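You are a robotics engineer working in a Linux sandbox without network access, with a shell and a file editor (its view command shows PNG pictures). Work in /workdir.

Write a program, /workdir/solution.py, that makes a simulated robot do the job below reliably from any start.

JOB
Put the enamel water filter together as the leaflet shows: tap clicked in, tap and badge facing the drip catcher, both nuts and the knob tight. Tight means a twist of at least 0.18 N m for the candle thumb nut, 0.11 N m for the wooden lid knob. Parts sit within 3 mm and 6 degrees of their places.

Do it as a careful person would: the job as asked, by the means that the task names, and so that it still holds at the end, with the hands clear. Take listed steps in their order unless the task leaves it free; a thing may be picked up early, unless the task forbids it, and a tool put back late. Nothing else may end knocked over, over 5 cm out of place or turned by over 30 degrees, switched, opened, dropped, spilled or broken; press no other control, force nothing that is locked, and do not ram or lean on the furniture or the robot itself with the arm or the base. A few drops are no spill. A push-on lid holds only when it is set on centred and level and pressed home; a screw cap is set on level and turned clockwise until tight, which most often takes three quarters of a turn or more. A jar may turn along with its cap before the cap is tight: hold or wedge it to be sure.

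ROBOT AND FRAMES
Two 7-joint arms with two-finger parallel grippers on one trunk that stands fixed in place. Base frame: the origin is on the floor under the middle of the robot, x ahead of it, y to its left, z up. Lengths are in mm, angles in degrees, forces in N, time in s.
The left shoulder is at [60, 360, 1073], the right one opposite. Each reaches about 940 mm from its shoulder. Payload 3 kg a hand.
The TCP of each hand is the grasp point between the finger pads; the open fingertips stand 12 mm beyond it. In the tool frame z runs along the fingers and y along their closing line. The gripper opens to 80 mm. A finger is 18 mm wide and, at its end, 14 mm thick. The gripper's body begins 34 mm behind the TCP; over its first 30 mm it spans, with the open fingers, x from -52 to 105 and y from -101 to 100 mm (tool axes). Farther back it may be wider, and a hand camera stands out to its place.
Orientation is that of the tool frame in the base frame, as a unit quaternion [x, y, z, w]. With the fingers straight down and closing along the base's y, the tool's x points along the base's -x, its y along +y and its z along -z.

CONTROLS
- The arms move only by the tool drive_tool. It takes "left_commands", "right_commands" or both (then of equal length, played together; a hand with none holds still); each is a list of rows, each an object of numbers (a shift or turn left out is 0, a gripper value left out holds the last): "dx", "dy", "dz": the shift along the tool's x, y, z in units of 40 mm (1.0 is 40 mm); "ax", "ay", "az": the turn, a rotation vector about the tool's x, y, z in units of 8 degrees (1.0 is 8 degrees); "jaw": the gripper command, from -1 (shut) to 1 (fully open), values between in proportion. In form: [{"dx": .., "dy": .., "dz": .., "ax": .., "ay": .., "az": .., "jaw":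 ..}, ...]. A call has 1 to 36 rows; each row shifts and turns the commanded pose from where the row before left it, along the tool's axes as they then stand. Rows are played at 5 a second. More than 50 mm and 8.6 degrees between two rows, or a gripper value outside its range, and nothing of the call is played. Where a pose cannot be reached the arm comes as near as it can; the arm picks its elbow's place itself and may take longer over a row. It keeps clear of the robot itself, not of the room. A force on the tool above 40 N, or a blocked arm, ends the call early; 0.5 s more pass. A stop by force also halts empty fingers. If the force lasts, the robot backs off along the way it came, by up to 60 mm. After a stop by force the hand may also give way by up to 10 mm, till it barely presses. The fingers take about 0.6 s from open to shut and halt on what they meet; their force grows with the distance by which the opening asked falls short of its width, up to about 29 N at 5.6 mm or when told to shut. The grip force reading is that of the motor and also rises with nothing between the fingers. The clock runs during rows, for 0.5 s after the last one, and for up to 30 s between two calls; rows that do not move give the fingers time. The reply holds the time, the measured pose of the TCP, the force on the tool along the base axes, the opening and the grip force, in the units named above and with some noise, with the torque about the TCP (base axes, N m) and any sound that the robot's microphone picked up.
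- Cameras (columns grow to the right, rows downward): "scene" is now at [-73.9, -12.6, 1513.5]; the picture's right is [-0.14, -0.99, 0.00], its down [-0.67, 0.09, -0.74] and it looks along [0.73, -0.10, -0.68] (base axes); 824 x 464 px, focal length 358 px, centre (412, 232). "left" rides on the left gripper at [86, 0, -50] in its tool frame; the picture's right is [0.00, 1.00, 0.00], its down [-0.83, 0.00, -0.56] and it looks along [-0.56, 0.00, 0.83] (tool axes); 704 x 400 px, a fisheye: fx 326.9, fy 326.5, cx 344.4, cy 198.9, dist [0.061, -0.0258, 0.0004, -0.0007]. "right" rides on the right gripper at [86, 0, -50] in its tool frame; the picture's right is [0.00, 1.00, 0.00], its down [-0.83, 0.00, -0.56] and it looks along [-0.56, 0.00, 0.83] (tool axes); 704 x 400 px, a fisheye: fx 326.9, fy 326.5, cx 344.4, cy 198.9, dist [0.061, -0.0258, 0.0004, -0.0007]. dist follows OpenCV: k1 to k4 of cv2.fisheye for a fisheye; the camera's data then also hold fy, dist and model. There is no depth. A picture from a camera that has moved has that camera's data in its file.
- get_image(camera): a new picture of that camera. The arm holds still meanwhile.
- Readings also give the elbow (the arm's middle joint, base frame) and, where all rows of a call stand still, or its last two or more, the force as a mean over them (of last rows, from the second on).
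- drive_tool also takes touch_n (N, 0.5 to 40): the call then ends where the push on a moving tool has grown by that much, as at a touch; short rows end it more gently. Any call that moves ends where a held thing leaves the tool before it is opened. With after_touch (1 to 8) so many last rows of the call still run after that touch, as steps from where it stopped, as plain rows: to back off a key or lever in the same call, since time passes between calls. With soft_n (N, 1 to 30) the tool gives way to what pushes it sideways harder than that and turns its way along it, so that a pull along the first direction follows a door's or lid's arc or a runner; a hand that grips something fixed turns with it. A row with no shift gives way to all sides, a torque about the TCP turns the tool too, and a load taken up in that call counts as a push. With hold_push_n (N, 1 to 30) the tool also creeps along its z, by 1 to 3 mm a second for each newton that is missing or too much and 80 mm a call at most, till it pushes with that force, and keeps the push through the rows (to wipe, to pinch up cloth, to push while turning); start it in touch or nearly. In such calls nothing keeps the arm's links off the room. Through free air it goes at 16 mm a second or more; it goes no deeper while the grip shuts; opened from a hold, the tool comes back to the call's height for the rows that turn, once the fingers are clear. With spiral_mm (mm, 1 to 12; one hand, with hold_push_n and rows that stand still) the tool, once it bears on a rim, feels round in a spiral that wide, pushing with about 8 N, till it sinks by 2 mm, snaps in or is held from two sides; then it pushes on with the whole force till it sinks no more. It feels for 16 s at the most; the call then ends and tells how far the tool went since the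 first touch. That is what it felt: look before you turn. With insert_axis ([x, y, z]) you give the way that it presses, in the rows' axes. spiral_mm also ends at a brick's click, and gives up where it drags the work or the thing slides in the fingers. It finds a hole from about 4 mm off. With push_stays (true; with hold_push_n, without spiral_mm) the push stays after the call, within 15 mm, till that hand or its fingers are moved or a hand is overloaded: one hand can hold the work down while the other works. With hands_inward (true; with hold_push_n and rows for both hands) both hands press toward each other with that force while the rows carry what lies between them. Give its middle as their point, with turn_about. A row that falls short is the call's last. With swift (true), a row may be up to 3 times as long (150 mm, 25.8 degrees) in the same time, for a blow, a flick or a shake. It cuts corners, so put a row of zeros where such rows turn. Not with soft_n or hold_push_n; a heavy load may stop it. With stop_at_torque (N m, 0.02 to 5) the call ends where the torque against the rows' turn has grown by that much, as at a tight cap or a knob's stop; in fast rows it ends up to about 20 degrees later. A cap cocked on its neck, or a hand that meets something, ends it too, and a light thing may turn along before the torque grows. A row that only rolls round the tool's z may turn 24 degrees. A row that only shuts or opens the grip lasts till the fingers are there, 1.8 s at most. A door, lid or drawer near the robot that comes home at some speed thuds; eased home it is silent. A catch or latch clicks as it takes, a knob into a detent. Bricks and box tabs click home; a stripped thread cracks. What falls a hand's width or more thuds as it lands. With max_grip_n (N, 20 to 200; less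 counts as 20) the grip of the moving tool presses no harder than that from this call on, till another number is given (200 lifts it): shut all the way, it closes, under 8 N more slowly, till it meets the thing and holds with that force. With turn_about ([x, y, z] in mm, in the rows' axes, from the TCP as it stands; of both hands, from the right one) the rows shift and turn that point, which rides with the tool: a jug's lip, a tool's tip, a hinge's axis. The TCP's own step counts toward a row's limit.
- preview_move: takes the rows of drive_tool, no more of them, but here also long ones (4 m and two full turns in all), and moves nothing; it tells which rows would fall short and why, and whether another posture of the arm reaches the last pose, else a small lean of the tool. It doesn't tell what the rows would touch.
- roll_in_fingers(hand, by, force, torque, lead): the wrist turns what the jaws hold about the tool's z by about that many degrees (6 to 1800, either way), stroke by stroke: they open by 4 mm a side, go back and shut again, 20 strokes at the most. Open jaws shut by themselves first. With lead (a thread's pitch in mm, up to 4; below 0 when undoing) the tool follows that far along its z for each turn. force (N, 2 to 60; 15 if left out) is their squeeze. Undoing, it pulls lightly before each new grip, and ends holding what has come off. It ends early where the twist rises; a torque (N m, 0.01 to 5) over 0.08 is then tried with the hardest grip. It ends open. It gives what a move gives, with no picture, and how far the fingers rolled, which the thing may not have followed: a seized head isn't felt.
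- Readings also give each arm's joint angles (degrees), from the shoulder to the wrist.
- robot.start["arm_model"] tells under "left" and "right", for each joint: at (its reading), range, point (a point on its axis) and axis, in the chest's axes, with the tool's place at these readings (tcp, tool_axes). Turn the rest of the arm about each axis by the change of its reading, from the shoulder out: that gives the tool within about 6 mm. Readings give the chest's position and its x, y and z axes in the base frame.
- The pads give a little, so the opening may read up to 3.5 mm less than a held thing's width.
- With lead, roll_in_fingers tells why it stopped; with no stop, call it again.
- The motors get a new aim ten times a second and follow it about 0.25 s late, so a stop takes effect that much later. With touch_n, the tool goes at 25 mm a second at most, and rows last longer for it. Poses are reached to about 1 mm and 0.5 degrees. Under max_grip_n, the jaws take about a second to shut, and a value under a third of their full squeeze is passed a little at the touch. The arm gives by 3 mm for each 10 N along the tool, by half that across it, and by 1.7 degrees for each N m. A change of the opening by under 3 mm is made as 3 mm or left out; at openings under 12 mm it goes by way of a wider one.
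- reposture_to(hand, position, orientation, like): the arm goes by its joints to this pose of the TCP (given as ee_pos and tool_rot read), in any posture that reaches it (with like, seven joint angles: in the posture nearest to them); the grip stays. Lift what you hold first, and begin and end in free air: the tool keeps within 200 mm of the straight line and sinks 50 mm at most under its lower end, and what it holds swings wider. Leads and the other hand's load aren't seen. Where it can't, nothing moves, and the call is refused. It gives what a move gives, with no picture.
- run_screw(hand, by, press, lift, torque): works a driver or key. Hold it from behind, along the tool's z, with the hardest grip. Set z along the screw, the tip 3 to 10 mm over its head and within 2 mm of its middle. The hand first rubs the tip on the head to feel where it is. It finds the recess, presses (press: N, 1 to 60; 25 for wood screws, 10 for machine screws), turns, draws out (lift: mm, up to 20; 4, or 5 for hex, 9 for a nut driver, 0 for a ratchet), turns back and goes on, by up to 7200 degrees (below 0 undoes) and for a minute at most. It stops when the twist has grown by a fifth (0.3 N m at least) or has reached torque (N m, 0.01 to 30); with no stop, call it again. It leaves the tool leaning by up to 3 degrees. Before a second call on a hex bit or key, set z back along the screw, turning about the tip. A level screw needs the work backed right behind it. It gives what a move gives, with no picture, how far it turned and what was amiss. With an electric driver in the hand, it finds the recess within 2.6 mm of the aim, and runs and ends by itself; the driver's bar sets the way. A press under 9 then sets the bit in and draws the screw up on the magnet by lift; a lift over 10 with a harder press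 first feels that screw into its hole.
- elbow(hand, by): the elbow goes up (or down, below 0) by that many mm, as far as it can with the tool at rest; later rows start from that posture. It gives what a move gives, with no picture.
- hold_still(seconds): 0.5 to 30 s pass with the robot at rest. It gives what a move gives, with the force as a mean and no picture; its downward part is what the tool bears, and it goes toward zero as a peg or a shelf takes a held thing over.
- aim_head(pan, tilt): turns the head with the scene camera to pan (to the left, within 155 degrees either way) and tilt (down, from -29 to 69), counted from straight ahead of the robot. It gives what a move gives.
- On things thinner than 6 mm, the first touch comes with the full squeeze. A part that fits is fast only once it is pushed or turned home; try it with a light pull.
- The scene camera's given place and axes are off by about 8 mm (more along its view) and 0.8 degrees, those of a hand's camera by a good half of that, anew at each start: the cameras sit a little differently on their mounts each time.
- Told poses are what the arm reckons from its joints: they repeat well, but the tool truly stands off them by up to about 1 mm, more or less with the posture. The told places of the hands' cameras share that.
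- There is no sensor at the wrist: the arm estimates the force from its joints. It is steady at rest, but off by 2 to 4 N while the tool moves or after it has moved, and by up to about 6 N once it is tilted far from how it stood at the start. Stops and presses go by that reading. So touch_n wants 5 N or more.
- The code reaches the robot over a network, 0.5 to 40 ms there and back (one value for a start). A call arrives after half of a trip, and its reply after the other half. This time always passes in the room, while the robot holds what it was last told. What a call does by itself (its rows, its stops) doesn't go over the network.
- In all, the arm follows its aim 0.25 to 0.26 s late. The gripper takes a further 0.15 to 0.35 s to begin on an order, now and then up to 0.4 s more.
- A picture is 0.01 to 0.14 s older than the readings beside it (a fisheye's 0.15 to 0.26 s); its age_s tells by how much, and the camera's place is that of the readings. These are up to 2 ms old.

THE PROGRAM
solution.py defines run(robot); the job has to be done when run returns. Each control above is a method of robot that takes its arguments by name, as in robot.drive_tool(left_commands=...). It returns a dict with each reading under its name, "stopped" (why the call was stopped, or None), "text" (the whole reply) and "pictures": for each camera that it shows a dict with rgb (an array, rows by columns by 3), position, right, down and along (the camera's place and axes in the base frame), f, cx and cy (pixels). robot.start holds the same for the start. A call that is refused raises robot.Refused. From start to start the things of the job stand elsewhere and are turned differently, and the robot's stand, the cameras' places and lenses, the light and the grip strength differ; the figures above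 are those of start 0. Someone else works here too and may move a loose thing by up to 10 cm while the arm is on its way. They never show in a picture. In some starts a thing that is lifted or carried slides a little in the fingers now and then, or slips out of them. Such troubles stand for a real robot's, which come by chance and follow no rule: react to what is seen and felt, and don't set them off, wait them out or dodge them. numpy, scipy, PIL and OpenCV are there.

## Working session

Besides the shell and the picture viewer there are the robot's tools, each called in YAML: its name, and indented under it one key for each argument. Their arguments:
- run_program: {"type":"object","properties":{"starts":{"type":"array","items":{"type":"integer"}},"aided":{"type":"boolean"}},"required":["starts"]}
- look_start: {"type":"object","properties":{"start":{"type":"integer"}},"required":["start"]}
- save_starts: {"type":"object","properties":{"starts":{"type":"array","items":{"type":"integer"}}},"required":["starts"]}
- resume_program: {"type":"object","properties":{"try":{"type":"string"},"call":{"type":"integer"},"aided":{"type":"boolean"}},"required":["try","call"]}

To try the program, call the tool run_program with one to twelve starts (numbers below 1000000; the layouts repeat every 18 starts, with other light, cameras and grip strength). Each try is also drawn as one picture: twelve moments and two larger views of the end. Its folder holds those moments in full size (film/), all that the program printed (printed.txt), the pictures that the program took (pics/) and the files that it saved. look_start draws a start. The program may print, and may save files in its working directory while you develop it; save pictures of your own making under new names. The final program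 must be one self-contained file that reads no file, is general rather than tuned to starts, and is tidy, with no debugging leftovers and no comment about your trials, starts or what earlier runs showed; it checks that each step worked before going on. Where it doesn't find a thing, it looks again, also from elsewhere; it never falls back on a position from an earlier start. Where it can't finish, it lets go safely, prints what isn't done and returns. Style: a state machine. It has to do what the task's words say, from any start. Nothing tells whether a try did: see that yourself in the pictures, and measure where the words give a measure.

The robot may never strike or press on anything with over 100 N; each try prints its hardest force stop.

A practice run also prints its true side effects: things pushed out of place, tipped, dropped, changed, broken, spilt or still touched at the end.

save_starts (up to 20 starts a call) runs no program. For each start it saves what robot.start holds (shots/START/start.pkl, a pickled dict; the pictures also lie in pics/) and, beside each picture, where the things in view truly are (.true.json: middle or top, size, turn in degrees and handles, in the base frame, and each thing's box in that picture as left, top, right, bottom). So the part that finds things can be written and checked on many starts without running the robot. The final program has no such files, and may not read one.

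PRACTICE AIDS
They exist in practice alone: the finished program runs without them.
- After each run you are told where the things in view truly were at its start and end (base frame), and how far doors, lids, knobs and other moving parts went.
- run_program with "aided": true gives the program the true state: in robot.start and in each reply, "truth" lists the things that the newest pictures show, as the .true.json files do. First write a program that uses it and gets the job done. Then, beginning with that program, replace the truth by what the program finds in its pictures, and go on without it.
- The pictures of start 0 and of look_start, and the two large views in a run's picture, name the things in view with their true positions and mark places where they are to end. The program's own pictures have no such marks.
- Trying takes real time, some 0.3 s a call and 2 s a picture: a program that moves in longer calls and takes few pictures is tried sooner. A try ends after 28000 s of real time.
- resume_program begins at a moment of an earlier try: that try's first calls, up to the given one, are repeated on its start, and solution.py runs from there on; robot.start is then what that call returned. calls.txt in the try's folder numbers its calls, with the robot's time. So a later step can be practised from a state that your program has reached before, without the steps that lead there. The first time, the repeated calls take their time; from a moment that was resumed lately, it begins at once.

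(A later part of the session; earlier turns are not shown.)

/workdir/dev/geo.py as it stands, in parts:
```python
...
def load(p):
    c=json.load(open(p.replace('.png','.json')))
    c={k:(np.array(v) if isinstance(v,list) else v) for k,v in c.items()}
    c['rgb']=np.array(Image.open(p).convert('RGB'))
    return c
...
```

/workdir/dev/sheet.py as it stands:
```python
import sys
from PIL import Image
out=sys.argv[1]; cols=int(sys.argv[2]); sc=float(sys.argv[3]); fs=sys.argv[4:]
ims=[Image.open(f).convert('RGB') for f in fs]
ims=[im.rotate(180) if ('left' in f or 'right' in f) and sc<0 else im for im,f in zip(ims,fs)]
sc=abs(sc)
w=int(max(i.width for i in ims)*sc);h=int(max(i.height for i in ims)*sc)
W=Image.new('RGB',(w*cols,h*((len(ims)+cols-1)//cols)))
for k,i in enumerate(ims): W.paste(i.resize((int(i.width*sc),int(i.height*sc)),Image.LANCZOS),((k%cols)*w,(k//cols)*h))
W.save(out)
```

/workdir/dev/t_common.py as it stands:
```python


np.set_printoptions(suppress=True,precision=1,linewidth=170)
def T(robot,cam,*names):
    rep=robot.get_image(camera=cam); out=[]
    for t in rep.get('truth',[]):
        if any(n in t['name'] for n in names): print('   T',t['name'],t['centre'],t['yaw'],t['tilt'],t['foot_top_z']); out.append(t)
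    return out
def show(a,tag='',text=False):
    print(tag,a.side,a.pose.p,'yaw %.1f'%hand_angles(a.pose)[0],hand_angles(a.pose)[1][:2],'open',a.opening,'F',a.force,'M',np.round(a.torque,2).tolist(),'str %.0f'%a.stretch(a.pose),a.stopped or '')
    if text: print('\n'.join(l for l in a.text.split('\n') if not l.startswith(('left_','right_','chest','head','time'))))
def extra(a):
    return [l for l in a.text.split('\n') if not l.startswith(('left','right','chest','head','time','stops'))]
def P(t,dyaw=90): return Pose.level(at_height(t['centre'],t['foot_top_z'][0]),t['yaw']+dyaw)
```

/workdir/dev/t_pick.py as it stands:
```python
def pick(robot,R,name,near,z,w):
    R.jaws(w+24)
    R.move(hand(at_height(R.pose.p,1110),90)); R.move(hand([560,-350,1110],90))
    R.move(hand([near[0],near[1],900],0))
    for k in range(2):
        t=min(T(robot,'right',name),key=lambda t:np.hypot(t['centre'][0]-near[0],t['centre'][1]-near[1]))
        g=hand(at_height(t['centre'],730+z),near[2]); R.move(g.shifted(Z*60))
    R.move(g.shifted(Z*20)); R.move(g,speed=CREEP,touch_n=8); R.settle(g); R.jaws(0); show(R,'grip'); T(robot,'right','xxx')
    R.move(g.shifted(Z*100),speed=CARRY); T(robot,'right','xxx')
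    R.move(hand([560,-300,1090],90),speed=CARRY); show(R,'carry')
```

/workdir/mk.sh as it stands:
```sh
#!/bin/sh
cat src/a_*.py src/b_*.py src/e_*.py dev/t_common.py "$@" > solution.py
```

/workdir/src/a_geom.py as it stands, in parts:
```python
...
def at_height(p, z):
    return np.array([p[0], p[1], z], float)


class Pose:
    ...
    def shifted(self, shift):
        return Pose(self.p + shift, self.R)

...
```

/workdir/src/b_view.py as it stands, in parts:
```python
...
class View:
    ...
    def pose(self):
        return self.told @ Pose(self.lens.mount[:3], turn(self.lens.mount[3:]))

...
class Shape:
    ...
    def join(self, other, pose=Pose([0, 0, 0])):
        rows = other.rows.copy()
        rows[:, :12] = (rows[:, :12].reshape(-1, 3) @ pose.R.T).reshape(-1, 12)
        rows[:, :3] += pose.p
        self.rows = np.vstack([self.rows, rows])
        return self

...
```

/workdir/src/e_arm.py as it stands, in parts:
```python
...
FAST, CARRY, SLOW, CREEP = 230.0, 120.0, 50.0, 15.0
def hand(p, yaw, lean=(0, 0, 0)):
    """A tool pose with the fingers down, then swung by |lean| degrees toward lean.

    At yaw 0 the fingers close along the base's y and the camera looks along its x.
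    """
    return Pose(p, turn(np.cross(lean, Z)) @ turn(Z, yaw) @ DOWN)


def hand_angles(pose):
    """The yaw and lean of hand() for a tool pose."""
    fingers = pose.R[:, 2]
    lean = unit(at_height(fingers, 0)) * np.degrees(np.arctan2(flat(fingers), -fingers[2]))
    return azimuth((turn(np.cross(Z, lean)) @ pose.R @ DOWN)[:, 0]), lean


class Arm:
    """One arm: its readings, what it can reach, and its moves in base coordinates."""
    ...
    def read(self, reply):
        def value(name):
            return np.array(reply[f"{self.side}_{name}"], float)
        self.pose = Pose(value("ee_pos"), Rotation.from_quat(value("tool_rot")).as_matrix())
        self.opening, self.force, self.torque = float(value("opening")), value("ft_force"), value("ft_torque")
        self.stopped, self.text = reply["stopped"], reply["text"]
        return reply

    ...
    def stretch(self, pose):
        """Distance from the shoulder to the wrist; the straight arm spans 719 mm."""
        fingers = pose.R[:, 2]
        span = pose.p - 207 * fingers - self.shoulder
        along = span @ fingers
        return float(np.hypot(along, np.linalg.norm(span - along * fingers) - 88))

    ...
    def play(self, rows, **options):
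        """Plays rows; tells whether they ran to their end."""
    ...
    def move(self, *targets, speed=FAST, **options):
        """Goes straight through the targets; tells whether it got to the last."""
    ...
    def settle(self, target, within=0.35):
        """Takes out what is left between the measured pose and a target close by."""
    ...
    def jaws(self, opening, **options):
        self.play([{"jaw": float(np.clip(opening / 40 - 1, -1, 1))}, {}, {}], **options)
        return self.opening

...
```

View /workdir/pics/o.png

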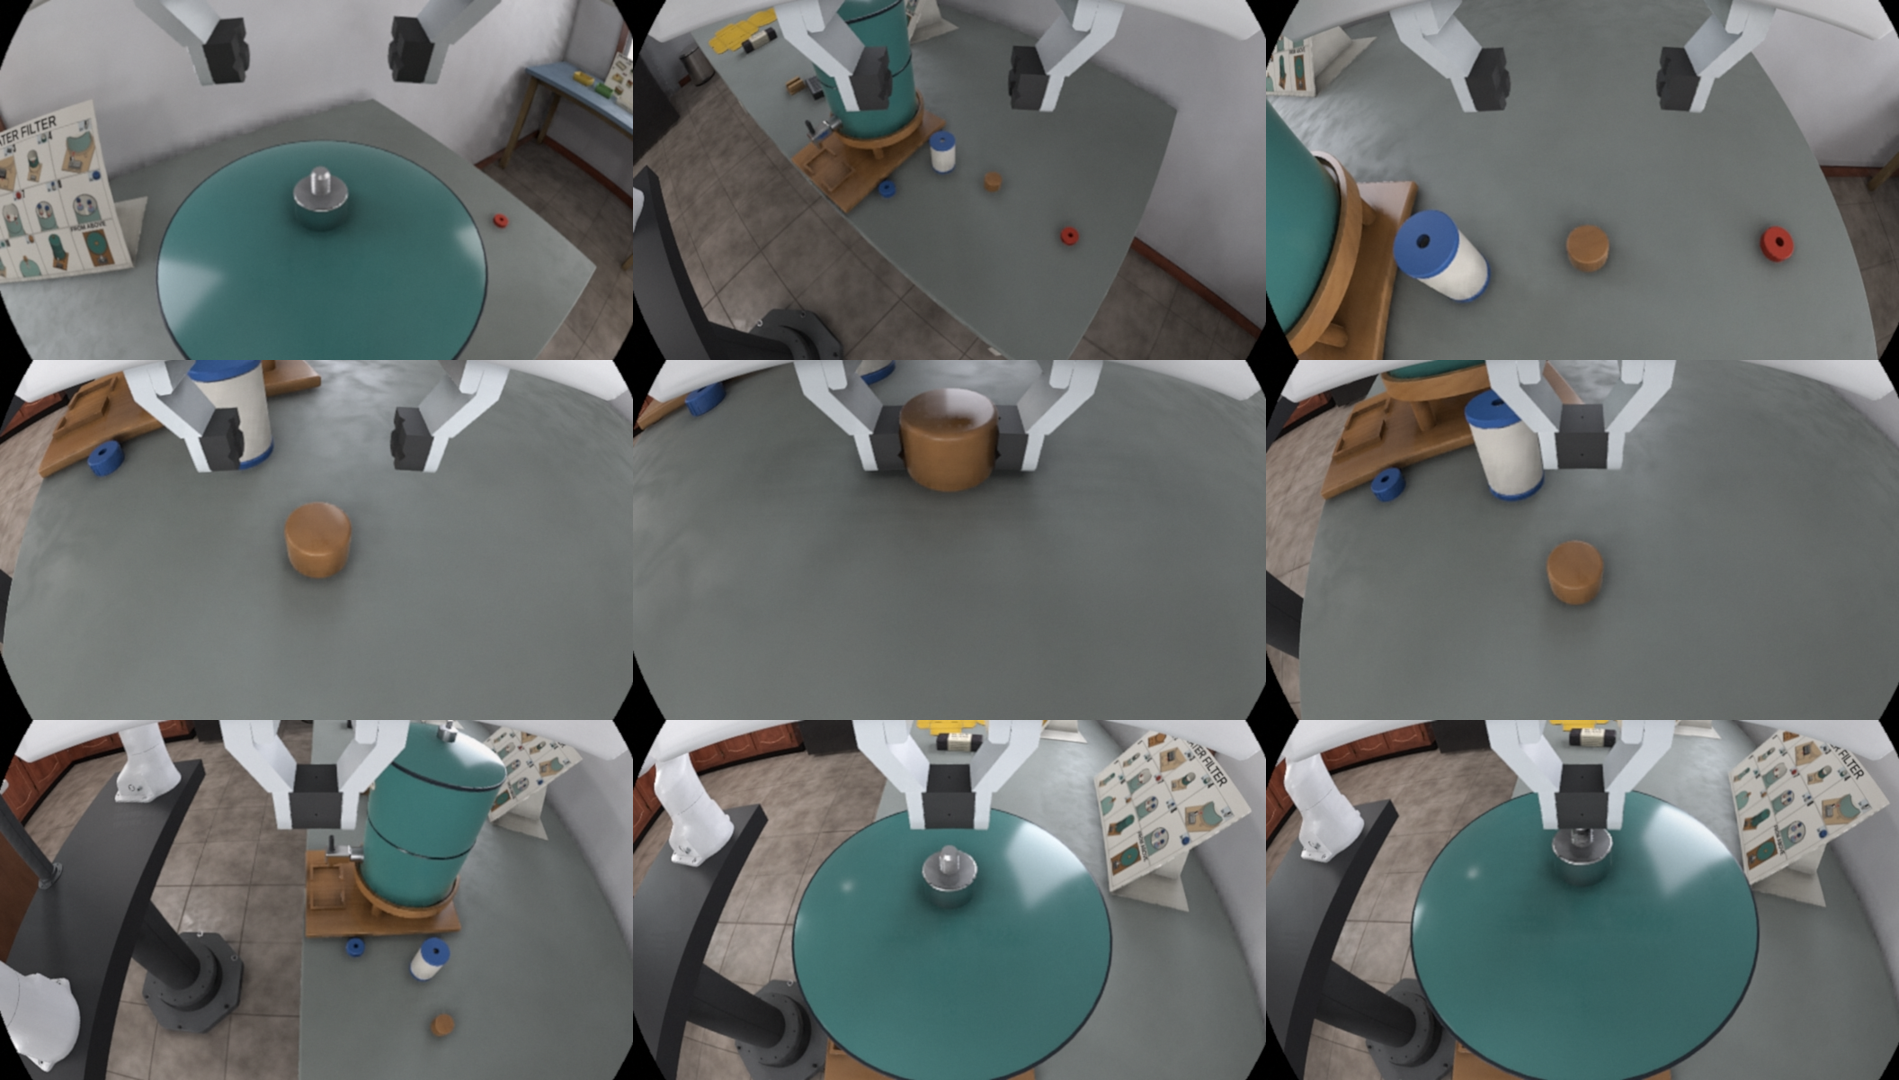

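```bash
cd /workdir; cat > dev/t12.py <<'EOF'
def run(robot):
    L,R=Arm(robot,'left'),Arm(robot,'right')
    R.jaws(56)
    t=T(robot,'right','knob')[0]
    g=hand(at_height(t['centre'],730+16),70)
    R.move(g.shifted(Z*20)); R.move(g,speed=CREEP,touch_n=8); R.settle(g); R.jaws(0); show(R,'grip')
    R.move(g.shifted(Z*100),speed=CARRY); show(R,'up',True); T(robot,'right','knob')
    R.move(hand([560,-300,1130],90),speed=CARRY); 
    t=T(robot,'right','lid')[0]
    g=hand(at_height(t['centre'],t['foot_top_z'][1]+16),90); print(R.stretch(g))
    R.move(g.shifted(Z*15),speed=CARRY); R.settle(R.aim); show(R,'over');  T(robot,'right','lid','knob')
    R.move(g.shifted(-Z*15),speed=5,touch_n=7); show(R,'down',True); T(robot,'right','lid','knob')
    for k in range(7):
        rep=R.read(robot.roll_in_fingers(hand='right',by=360,force=15,torque=0.18,lead=1.25)); show(R,'roll',True); T(robot,'right','lid','chamber')
        if rep['stopped']: break
EOF
./mk.sh dev/t_pick.py dev/t12.py
```

```text
(no output)
```

resume_program:
  try: "026_start3"
  call: 342
  aided: true

```text
start 3: the program ran to its end; ended at 852 s after 33 calls; force stops 0; side effects: none; picture: runs/027_start3/film.png
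truly, at the start (base frame, mm): oak filter stand middle [749.0, -21.0, 767.0], turned -86.0 degrees; drip catcher middle [644.0, 161.0, 741.0], turned -108.0 degrees; enamel tank middle [867.0, 218.0, 790.0], turned -79.0 degrees; enamel top chamber middle [886.0, -240.0, 790.0], turned -1.0 degrees; candle seal middle [680.0, -347.0, 735.0], turned 58.0 degrees; filter candle middle [733.0, -210.0, 766.0], turned -129.0 degrees; candle seal middle [753.0, -481.0, 735.0], turned 164.0 degrees; filter candle middle [592.0, -249.0, 766.0], turned 36.0 degrees; enamel lid middle [799.0, 433.0, 755.0], turned 178.0 degrees; push-in tap middle [682.0, 292.0, 772.0], turned -95.0 degrees; candle thumb nut middle [619.0, -171.0, 737.0], turned -117.0 degrees; candle thumb nut middle [626.0, -448.0, 737.0], turned 77.0 degrees; wooden lid knob middle [755.0, -311.0, 741.0], turned 12.0 degrees; tap rest middle [674.0, 293.0, 742.0], turned -95.0 degrees
truly, at the end (base frame, mm): oak filter stand middle [674.0, -46.0, 767.0], turned -88.0 degrees; drip catcher middle [712.0, 225.0, 741.0], turned -104.0 degrees; enamel tank middle [715.0, -44.0, 856.0], turned -91.0 degrees; enamel top chamber middle [714.0, -45.0, 966.0], turned -100.0 degrees; filter candle middle [733.0, -210.0, 766.0], turned -129.0 degrees; candle seal middle [753.0, -481.0, 735.0], turned 164.0 degrees; enamel lid middle [714.0, -46.0, 1044.0], turned -152.0 degrees; push-in tap middle [597.0, -43.0, 837.0], turned -91.0 degrees; candle thumb nut middle [619.0, -171.0, 737.0], turned -117.0 degrees; candle thumb nut middle [721.0, -7.0, 1009.0], turned 143.0 degrees; wooden lid knob middle [714.0, -46.0, 1070.0], turned 63.0 degrees; tap rest middle [674.0, 293.0, 742.0], turned -95.0 degrees
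chamber [714.0, -44.0, 966.0] -95.0 0 [906.0, 1026.0]
   T enamel lid [715.0, -44.0, 1044.0] 173.0 0 [1019.0, 1070.0]
   T wooden lid knob [715.0, -44.0, 1073.0] 33.0 0 [1062.0, 1084.0]
roll right [ 714.2  -45.8 1077.3] yaw 89.5 [0.7 0.2] open 48.0 F [-0.9 -1.2 -0.8] M [0.05, -0.17, 0.14] str 669 
stops so far: 1, the hardest at 40 N
fingers rolled: 360.0
strokes: 4
   T enamel top chamber [714.0, -44.0, 966.0] -95.0 0 [906.0, 1026.0]
   T enamel lid [714.0, -44.0, 1044.0] 164.0 0 [1019.0, 1070.0]
   T wooden lid knob [714.0, -44.0, 1071.0] 33.0 0 [1060.0, 1082.0]
roll right [ 714.   -45.1 1076. ] yaw 89.2 [1.3 0.6] open 48.0 F [ 0.5  0.5 -0.2] M [-0.05, 0.05, 0.2] str 666 
stops so far: 1, the hardest at 40 N
fingers rolled: 360.0
strokes: 4
   T enamel top chamber [714.0, -44.0, 966.0] -95.0 0 [906.0, 1026.0]
   T enamel lid [714.0, -43.0, 1044.0] 156.0 0 [1019.0, 1070.0]
   T wooden lid knob [714.0, -43.0, 1070.0] 33.0 0 [1059.0, 1081.0]
roll right [ 713.6  -45.3 1075.7] yaw 89.4 [1.5 0.5] open 48.2 F [-1.3 -1.1  0.5] M [0.03, -0.26, 0.1] str 665 
stops so far: 1, the hardest at 40 N
fingers rolled: 360.0
strokes: 4
   T enamel top chamber [714.0, -44.0, 966.0] -97.0 0 [906.0, 1026.0]
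   T enamel lid [714.0, -43.0, 1044.0] 179.0 0 [1019.0, 1070.0]
   T wooden lid knob [714.0, -43.0, 1070.0] 34.0 0 [1059.0, 1081.0]
roll right [ 713.9  -44.6 1076.2] yaw 88.9 [1.9 0.1] open 48.5 F [ 0.2 -0.5 -0.6] M [-0.05, -0.1, 0.06] str 665 
stops so far: 1, the hardest at 40 N
fingers rolled: 360.0
strokes: 4
   T enamel top chamber [714.0, -45.0, 966.0] -99.0 0 [906.0, 1026.0]
   T enamel lid [714.0, -44.0, 1044.0] -178.0 0 [1019.0, 1070.0]
   T wooden lid knob [714.0, -44.0, 1070.0] 37.0 0 [1059.0, 1081.0]
roll right [ 713.9  -46.5 1076. ] yaw 89.0 [2.9 0.5] open 48.0 F [-1.2  0.1 -0.6] M [0.0, -0.17, 0.03] str 660 
stops so far: 1, the hardest at 40 N
fingers rolled: 360.0
strokes: 4
   T enamel top chamber [714.0, -45.0, 966.0] -100.0 0 [906.0, 1026.0]
   T enamel lid [714.0, -45.0, 1044.0] -158.0 0 [1019.0, 1070.0]
   T wooden lid knob [714.0, -45.0, 1070.0] 57.0 0 [1059.0, 1081.0]
roll right [ 714.4  -45.9 1077. ] yaw 89.1 [3.5 0.2] open 48.2 F [-1.6  0.3 -0.9] M [-0.08, -0.19, -0.05] str 659 
stops so far: 1, the hardest at 40 N
fingers rolled: 360.0
strokes: 4
   T enamel top chamber [714.0, -45.0, 966.0] -100.0 0 [906.0, 1026.0]
   T enamel lid [714.0, -46.0, 1044.0] -152.0 0 [1019.0, 1070.0]
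   T wooden lid knob [714.0, -46.0, 1070.0] 63.0 0 [1059.0, 1081.0]
```

```bash
cd /workdir; cat runs/027_start3/printed.txt | cut -c1-300; tail -30 runs/027_start3/calls.txt | tr '\n' ';'
```

```text
   T wooden lid knob [749.0, -308.0, 741.0] 13.0 0 [730.0, 752.0]
grip right [ 748.6 -308.   746.1] yaw 69.9 [0. 0.] open 31.0 F [0.2 0.  1.2] M [0.0, -0.1, 0.03] str 614 
up right [ 749.  -307.8  845.9] yaw 69.9 [0. 0.] open 31.0 F [ 0.8  0.3 -1.1] M [-0.06, 0.11, 0.09] str 603 
right joints allow a turn about the tool's z of: [210.0, -170.0]
stops so far: 1, the hardest at 40 N
   T wooden lid knob [749.0, -307.0, 841.0] 13.0 0 [830.0, 852.0]
   T enamel lid [714.0, -44.0, 1044.0] 178.0 0 [1019.0, 1070.0]
   T wooden lid knob [560.0, -300.0, 1125.0] 33.0 0 [1114.0, 1136.0]
675.1887831750136
over right [ 714.1  -43.6 1101.1] yaw 90.2 [ 0. -0.] open 31.0 F [-0.2 -0.5 -0.5] M [0.01, -0.07, 0.17] str 681 
   T enamel lid [714.0, -44.0, 1044.0] 178.0 0 [1019.0, 1070.0]
   T wooden lid knob [714.0, -43.0, 1096.0] 33.0 0 [1085.0, 1107.0]
down right [ 713.6  -44.3 1079. ] yaw 90.2 [0.2 0. ] open 31.0 F [ 0.1 -0.4 -0.5] M [-0.03, -0.2, 0.12] str 672 stopped in row 28 (right hand): the force on the tool changed by as much as was asked; the commanded pose now lies on the row's line, as far along as the tool got
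right joints allow a turn about the tool's z of: [190.0, -160.0]
stops so far: 1, the hardest at 40 N
stopped in row 28 (right hand): the force on the tool changed by as much as was asked; the commanded pose now lies on the row's line, as far along as the tool got
   T enamel lid [714.0, -43.0, 1044.0] 178.0 0 [1019.0, 1070.0]
   T wooden lid knob [714.0, -43.0, 1074.0] 33.0 0 [1063.0, 1085.0]
roll right [ 713.5  -45.2 1078.3] yaw 89.5 [0.7 0.1] open 48.0 F [-1.2 -0.6 -0.4] M [-0.13, -0.09, 0.1] str 669 
stops so far: 1, the hardest at 40 N
fingers rolled: 360.0
strokes: 4
   T enamel top chamber [714.0, -44.0, 966.0] -95.0 0 [906.0, 1026.0]
   T enamel lid [715.0, -44.0, 1044.0] 173.0 0 [1019.0, 1070.0]
   T wooden lid knob [715.0, -44.0, 1073.0] 33.0 0 [1062.0, 1084.0]
roll right [ 714.2  -45.8 1077.3] yaw 89.5 [0.7 0.2] open 48.0 F [-0.9 -1.2 -0.8] M [0.05, -0.17, 0.14] str 669 
stops so far: 1, the hardest at 40 N
fingers rolled: 360.0
strokes: 4
   T enamel top chamber [714.0, -44.0, 966.0] -95.0 0 [906.0, 1026.0]
   T enamel lid [714.0, -44.0, 1044.0] 164.0 0 [1019.0, 1070.0]
   T wooden lid knob [714.0, -44.0, 1071.0] 33.0 0 [1060.0, 1082.0]
roll right [ 714.   -45.1 1076. ] yaw 89.2 [1.3 0.6] open 48.0 F [ 0.5  0.5 -0.2] M [-0.05, 0.05, 0.2] str 666 
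stops so far: 1, the hardest at 40 N
fingers rolled: 360.0
strokes: 4
   T enamel top chamber [714.0, -44.0, 966.0] -95.0 0 [906.0, 1026.0]
   T enamel lid [714.0, -43.0, 1044.0] 156.0 0 [1019.0, 1070.0]
   T wooden lid knob [714.0, -43.0, 1070.0] 33.0 0 [1059.0, 1081.0]
roll right [ 713.6  -45.3 1075.7] yaw 89.4 [1.5 0.5] open 48.2 F [-1.3 -1.1  0.5] M [0.03, -0.26, 0.1] str 665 
stops so far: 1, the hardest at 40 N
fingers rolled: 360.0
strokes: 4
   T enamel top chamber [714.0, -44.0, 966.0] -97.0 0 [906.0, 1026.0]
   T enamel lid [714.0, -43.0, 1044.0] 179.0 0 [1019.0, 1070.0]
   T wooden lid knob [714.0, -43.0, 1070.0] 34.0 0 [1059.0, 1081.0]
roll right [ 713.9  -44.6 1076.2] yaw 88.9 [1.9 0.1] open 48.5 F [ 0.2 -0.5 -0.6] M [-0.05, -0.1, 0.06] str 665 
stops so far: 1, the hardest at 40 N
fingers rolled: 360.0
strokes: 4
   T enamel top chamber [714.0, -45.0, 966.0] -99.0 0 [906.0, 1026.0]
   T enamel lid [714.0, -44.0, 1044.0] -178.0 0 [1019.0, 1070.0]
   T wooden lid knob [714.0, -44.0, 1070.0] 37.0 0 [1059.0, 1081.0]
roll right [ 713.9  -46.5 1076. ] yaw 89.0 [2.9 0.5] open 48.0 F [-1.2  0.1 -0.6] M [0.0, -0.17, 0.03] str 660 
stops so far: 1, the hardest at 40 N
fingers rolled: 360.0
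strokes: 4
   T enamel top chamber [714.0, -45.0, 966.0] -100.0 0 [906.0, 1026.0]
   T enamel lid [714.0, -45.0, 1044.0] -158.0 0 [1019.0, 1070.0]
   T wooden lid knob [714.0, -45.0, 1070.0] 57.0 0 [1059.0, 1081.0]
roll right [ 714.4  -45.9 1077. ] yaw 89.1 [3.5 0.2] open 48.2 F [-1.6  0.3 -0.9] M [-0.08, -0.19, -0.05] str 659 
stops so far: 1, the hardest at 40 N
fingers rolled: 360.0
strokes: 4
   T enamel top chamber [714.0, -45.0, 966.0] -100.0 0 [906.0, 1026.0]
   T enamel lid [714.0, -46.0, 1044.0] -152.0 0 [1019.0, 1070.0]
   T wooden lid knob [714.0, -46.0, 1070.0] 63.0 0 [1059.0, 1081.0]
346 613.8 s drive_tool;347 614.7 s drive_tool;348 615.6 s drive_tool;349 617.4 s drive_tool;350 619.1 s drive_tool;351 619.1 s get_image;352 622.9 s drive_tool;353 622.9 s get_image;354 626.4 s drive_tool;355 627.3 s drive_tool;356 628.2 s drive_tool;357 629.2 s drive_tool;358 630.1 s drive_tool;359 630.1 s get_image;360 636.3 s drive_tool;361 636.4 s get_image;362 665.6 s roll_in_fingers;363 665.6 s get_image;364 695.7 s roll_in_fingers;365 695.7 s get_image;366 726.4 s roll_in_fingers;367 726.4 s get_image;368 758.0 s roll_in_fingers;369 758.0 s get_image;370 789.2 s roll_in_fingers;371 789.2 s get_image;372 821.7 s roll_in_fingers;373 821.7 s get_image;374 852.4 s roll_in_fingers;375 852.4 s get_image;
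```

```bash
cd /workdir; cat > dev/t12.py <<'EOF'
def st2(robot,R,tag=''):
    e=[x[:50] for x in extra(R) if 'grip' not in x]; m0=R.torque[2]; f=R.force
    t={t['name']:t for t in robot.get_image(camera='right')['truth']}
    y=[t[n]['yaw'] if n in t else 0 for n in ('enamel tank','enamel top chamber','enamel lid','wooden lid knob')]
    print(tag,'yaw %.1f'%hand_angles(R.pose)[0],R.pose.p,R.opening,f,'Mz',m0,y,'rel',(y[-1]-y[-2])%360,e)
def mz(robot,R,n=12):
    v=[]
    for k in range(n): R.read(robot.hold_still(seconds=0.5)); v.append(R.torque[2])
    return '%.3f+-%.3f'%(np.mean(v),np.std(v)/n**.5)
def run(robot):
    L,R=Arm(robot,'left'),Arm(robot,'right')
    g=hand([714,-43.3,1059+16],150)
    R.move(g); R.settle(g); print('open',mz(robot,R)); R.jaws(0); st2(robot,R,'grip'); print(mz(robot,R))
    R.play([{}]*8,hold_push_n=15,push_stays=True); st2(robot,R,'push'); print(mz(robot,R))
    for k in range(14):
        R.play([{'az':0.25}]*(2 if k<10 else 8)+[{}],hold_push_n=15,push_stays=True); st2(robot,R,k); print('      ',mz(robot,R,8))
EOF
./mk.sh dev/t_pick.py dev/t12.py
```

```text
(no output)
```

resume_program:
  try: "027_start3"
  call: 369
  aided: true

```text
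start 3: the program ran to its end; ended at 940 s after 185 calls; force stops 0; side effects: wf knob is still touched; picture: runs/028_start3/film.png
truly, at the start (base frame, mm): oak filter stand middle [749.0, -21.0, 767.0], turned -86.0 degrees; drip catcher middle [644.0, 161.0, 741.0], turned -108.0 degrees; enamel tank middle [867.0, 218.0, 790.0], turned -79.0 degrees; enamel top chamber middle [886.0, -240.0, 790.0], turned -1.0 degrees; candle seal middle [680.0, -347.0, 735.0], turned 58.0 degrees; filter candle middle [733.0, -210.0, 766.0], turned -129.0 degrees; candle seal middle [753.0, -481.0, 735.0], turned 164.0 degrees; filter candle middle [592.0, -249.0, 766.0], turned 36.0 degrees; enamel lid middle [799.0, 433.0, 755.0], turned 178.0 degrees; push-in tap middle [682.0, 292.0, 772.0], turned -95.0 degrees; candle thumb nut middle [619.0, -171.0, 737.0], turned -117.0 degrees; candle thumb nut middle [626.0, -448.0, 737.0], turned 77.0 degrees; wooden lid knob middle [755.0, -311.0, 741.0], turned 12.0 degrees; tap rest middle [674.0, 293.0, 742.0], turned -95.0 degrees
truly, at the end (base frame, mm): oak filter stand middle [674.0, -46.0, 767.0], turned -88.0 degrees; drip catcher middle [712.0, 225.0, 741.0], turned -104.0 degrees; enamel tank middle [715.0, -44.0, 856.0], turned -93.0 degrees; enamel top chamber middle [714.0, -44.0, 966.0], turned -98.0 degrees; filter candle middle [733.0, -210.0, 766.0], turned -129.0 degrees; candle seal middle [753.0, -481.0, 735.0], turned 164.0 degrees; enamel lid middle [713.0, -44.0, 1044.0], turned -63.0 degrees; push-in tap middle [597.0, -38.0, 837.0], turned -93.0 degrees; candle thumb nut middle [619.0, -171.0, 737.0], turned -117.0 degrees; wooden lid knob middle [713.0, -44.0, 1070.0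], turned -18.0 degrees; tap rest middle [674.0, 293.0, 742.0], turned -95.0 degrees
open -0.062+-0.002
grip yaw 150.2 [ 713.9  -43.3 1074.7] 31.2 [-1.6 -1.7 -0.1] Mz -0.06 [-90.0, -95.0, -11.0, 37.0] rel 48.0 []
-0.069+-0.001
push yaw 150.2 [ 714.   -43.2 1074.6] 31.2 [-2.7 -2.7 15.3] Mz -0.05 [-90.0, -95.0, -11.0, 37.0] rel 48.0 []
-0.061+-0.002
0 yaw 147.0 [ 714.2  -42.9 1074.4] 31.2 [-2.8 -1.4 14.6] Mz 0.42 [-90.0, -95.0, -11.0, 34.0] rel 45.0 []
       0.208+-0.022
1 yaw 142.9 [ 714.4  -42.9 1073.8] 31.2 [-2.6 -2.2 13.6] Mz 0.39 [-91.0, -95.0, -11.0, 34.0] rel 45.0 []
       0.185+-0.021
2 yaw 138.7 [ 714.1  -43.  1073.2] 31.0 [-1.3 -0.2 15. ] Mz 0.28 [-91.0, -95.0, -11.0, 33.0] rel 44.0 []
       0.104+-0.018
3 yaw 134.8 [ 714.2  -43.3 1072.3] 31.0 [-0.5 -1.8 12.8] Mz 0.28 [-91.0, -95.0, -11.0, 33.0] rel 44.0 []
       0.199+-0.013
4 yaw 131.2 [ 714.5  -43.2 1072.2] 31.0 [-1.5 -0.9 14.7] Mz 0.4 [-91.0, -96.0, -14.0, 30.0] rel 44.0 []
       0.343+-0.023
5 yaw 126.9 [ 714.2  -43.4 1072.2] 31.0 [-0.4 -0.6 14.5] Mz 0.43 [-91.0, -96.0, -18.0, 26.0] rel 44.0 []
       0.276+-0.019
6 yaw 123.0 [ 714.3  -42.9 1072. ] 31.2 [ 0.6 -0.3 15.5] Mz 0.48 [-91.0, -96.0, -21.0, 23.0] rel 44.0 []
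       0.343+-0.021
7 yaw 118.8 [ 714.3  -41.9 1072.2] 31.4 [-2.   0.2 14.9] Mz 0.42 [-92.0, -96.0, -22.0, 23.0] rel 45.0 []
       0.249+-0.014
8 yaw 114.7 [ 714.   -41.4 1072.2] 31.4 [-0.8  1.4 14.2] Mz 0.33 [-92.0, -97.0, -22.0, 22.0] rel 44.0 []
       0.176+-0.011
9 yaw 111.3 [ 714.   -41.2 1072.1] 31.4 [ 0.8  1.2 14. ] Mz 0.27 [-92.0, -97.0, -22.0, 22.0] rel 44.0 []
       0.120+-0.023
10 yaw 94.9 [ 714.8  -42.7 1068.9] 31.0 [ 2.5  0.5 15.1] Mz 0.45 [-92.0, -97.0, -24.0, 20.0] rel 44.0 []
       0.343+-0.012
11 yaw 79.1 [ 714.5  -42.6 1068.2] 31.0 [-0.7 -0.6 14.5] Mz 0.43 [-92.0, -97.0, -38.0, 7.0] rel 45.0 []
       0.260+-0.021
12 yaw 62.9 [ 714.2  -42.4 1065.7] 29.3 [-1.7  0.5 14.1] Mz 0.47 [-92.0, -97.0, -48.0, -4.0] rel 44.0 []
       0.421+-0.020
13 yaw 47.0 [ 714.4  -43.2 1065. ] 29.5 [ 1.1 -1.6 16.6] Mz 0.68 [-93.0, -98.0, -62.0, -18.0] rel 44.0 []
       0.520+-0.020
```

```bash
cd /workdir; python3 dev/sheet.py pics/o.png 4 -0.7 $(for s in 0 1 2 5 6 7 8 9 10 11 12 13 14 15 16 17; do echo shots/$s/pics/000_$([ $((s%2)) = 0 ] && echo left || echo right).png; done); python3 - <<'EOF'
import json
for s in range(18):
    T={}
    for c in ['scene','left','right']:
        for t in json.load(open(f'shots/{s}/pics/000_{c}.true.json'))['things']: T[(t['name'],tuple(t['centre']))]=t
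    ab={'candle seal':'S','candle thumb nut':'N','drip catcher':'D','enamel lid':'L','enamel tank':'TK','enamel top chamber':'CH','filter candle':'C','oak filter stand':'ST','push-in tap':'tap','wooden lid knob':'K'}
    print(s,' '.join('%s(%d,%d%s)'%(ab[k[0]],k[1][0],k[1][1],',%d'%((T[k]['yaw']+270)%360-180) if ab[k[0]] in('D','TK','CH','ST','tap') else '') for k in sorted(T) if k[0] in ab))
EOF
```

```text
0 S(595,-37) S(804,-525) N(608,-241) N(741,-558) D(629,91,11) L(816,416) TK(853,143,-49) CH(807,-337,1) C(656,-389) C(887,-560) ST(812,-127,2) tap(686,185,-19) K(673,-605)
1 S(583,-61) S(674,-234) N(585,23) N(635,-373) D(574,310,1) L(745,581) TK(818,308,-16) CH(833,-172,-2) C(627,-134) C(738,-372) ST(769,41,3) tap(615,412,-14) K(866,-330)
2 S(552,-81) S(632,-358) N(591,131) N(718,-118) D(563,249,8) L(827,582) TK(886,333,4) CH(929,-167,58) C(575,-230) C(931,-332) ST(791,102,4) tap(721,326,-37) K(774,-216)
3 S(680,-347) S(753,-481) N(619,-171) N(626,-448) D(644,161,-18) L(799,433) TK(867,218,11) CH(886,-240,89) C(592,-249) C(733,-210) ST(749,-21,4) tap(682,292,-5) K(755,-311)
4 S(596,-253) S(841,-493) N(573,-468) N(591,-189) D(625,61,157) L(722,355) TK(876,120,-13) CH(875,-346,-70) C(655,-370) C(691,-502) ST(776,-110,0) tap(607,177,-22) K(613,-611)
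5 S(583,157) S(651,-84) N(617,-340) N(728,-194) D(608,270,110) L(801,549) TK(803,307,-2) CH(889,-171,69) C(582,-45) C(628,-154) ST(776,90,0) tap(624,451,-2) K(691,-311)
6 S(582,-176) S(653,-296) N(573,-238) N(693,-387) D(601,232,4) L(728,513) TK(865,210,7) CH(850,-284,-62) C(587,-467) C(644,-238) ST(740,-28,2) tap(690,333,31) K(561,-66)
7 S(571,-114) S(854,-342) N(628,8) N(648,-280) D(687,280,-46) L(824,542) TK(839,280,-1) CH(816,-210,3) C(648,-346) C(654,-122) ST(820,33,-4) tap(695,371,9) K(665,-412)
8 S(612,67) S(677,-346) N(570,-293) N(774,-519) D(606,187,-98) L(795,502) TK(774,247,2) CH(823,-265,104) C(575,-214) C(762,-420) ST(839,-13,1) tap(615,327,35) K(612,-123)
9 S(586,-8) S(646,-130) N(558,110) N(688,-184) D(655,213,-176) L(715,551) TK(839,309,6) CH(838,-227,1) C(662,-444) C(814,-369) ST(789,26,3) tap(645,323,-22) K(633,-294)
10 S(579,-167) S(589,-83) N(566,-454) N(898,-517) D(611,91,-54) L(775,420) TK(826,149,-11) CH(879,-331,-148) C(668,-244) C(679,-487) ST(783,-73,-1) tap(593,279,-20) K(628,-323)
11 S(590,3) S(625,-135) N(592,-208) N(694,-284) D(648,145,-80) L(810,511) TK(844,239,9) CH(849,-312,-38) C(669,-394) C(729,-510) ST(816,-42,-6) tap(603,341,-22) K(606,-293)
12 S(662,-77) S(780,-349) N(593,-58) N(596,-121) D(672,333,19) L(770,559) TK(839,308,19) CH(914,-175,117) C(595,-345) C(715,-144) ST(775,77,-2) tap(614,437,35) K(660,-297)
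13 S(567,-208) S(624,90) N(575,-86) N(777,-520) D(597,178,-170) L(820,420) TK(798,165,0) CH(809,-301,1) C(612,-533) C(738,-440) ST(763,-54,0) tap(609,280,17) K(670,-386)
14 S(550,-372) S(648,-409) N(651,-336) N(670,-533) D(626,234,-148) L(828,454) TK(833,204,2) CH(794,-270,-3) C(651,-171) C(790,-429) ST(784,-18,5) tap(640,366,-13) K(622,-246)
15 S(577,49) S(679,-96) N(574,-325) N(576,151) D(577,307,-145) L(728,617) TK(757,343,176) CH(916,-125,96) C(694,-174) C(698,-395) ST(764,96,4) tap(605,423,29) K(834,-328)
16 S(602,-203) S(685,-328) N(624,-104) N(769,-453) D(589,19,70) L(746,415) TK(806,170,87) CH(818,-327,-5) C(667,-388) C(704,-554) ST(825,-84,14) tap(606,199,-36) K(614,-265)
17 S(568,-435) S(652,38) N(580,-167) N(597,-78) D(640,255,122) L(717,530) TK(820,288,99) CH(815,-234,-117) C(621,-238) C(653,-340) ST(839,36,5) tap(634,371,-1) K(559,-16)
```

View /workdir/pics/o.png

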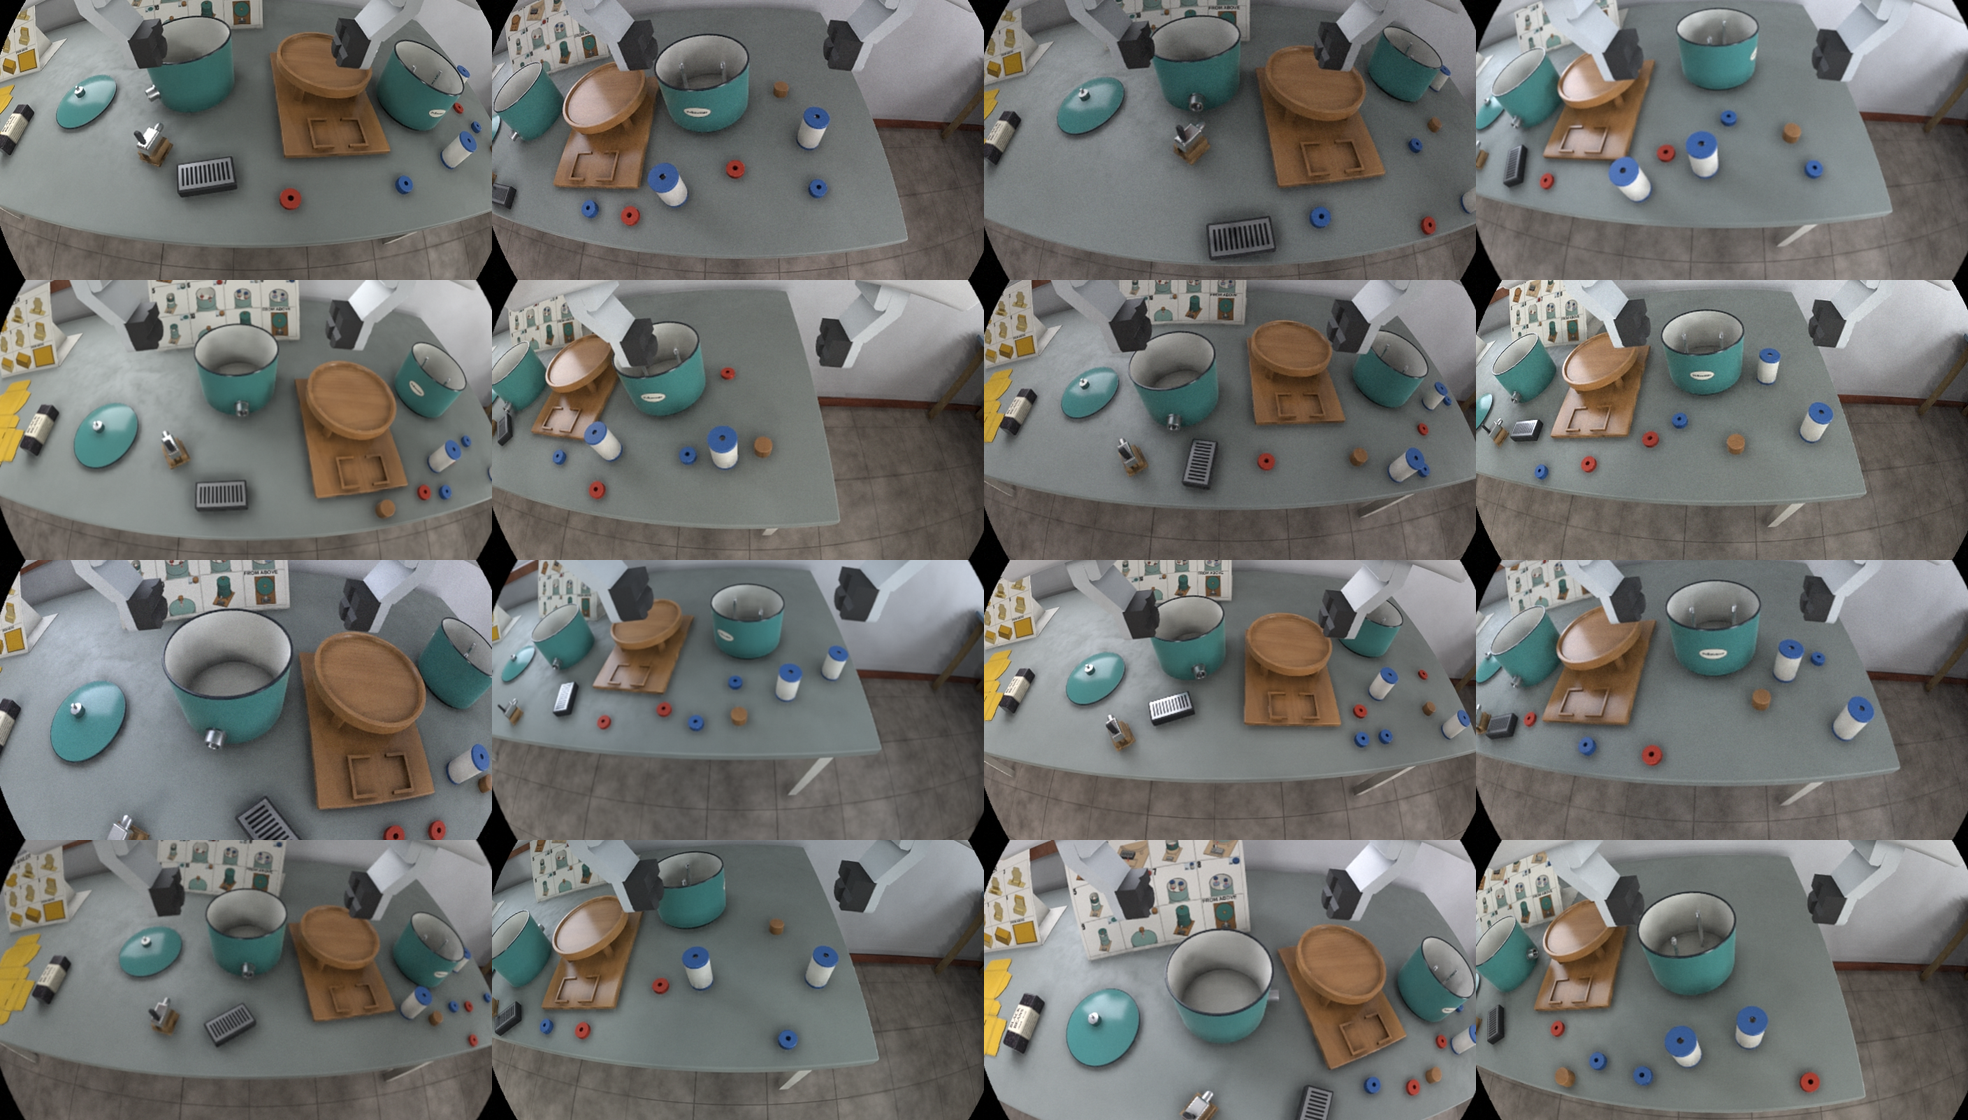

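```bash
cd /workdir/runs/004_start1/pics; python3 ../../../dev/sheet.py /workdir/pics/o.png 3 -0.95 014_left.png 019_left.png 033_left.png 038_left.png 061_left.png 066_left.png 075_left.png 080_left.png 071_left.png 087_right.png 092_right.png 097_right.png
```

```text
(no output)
```

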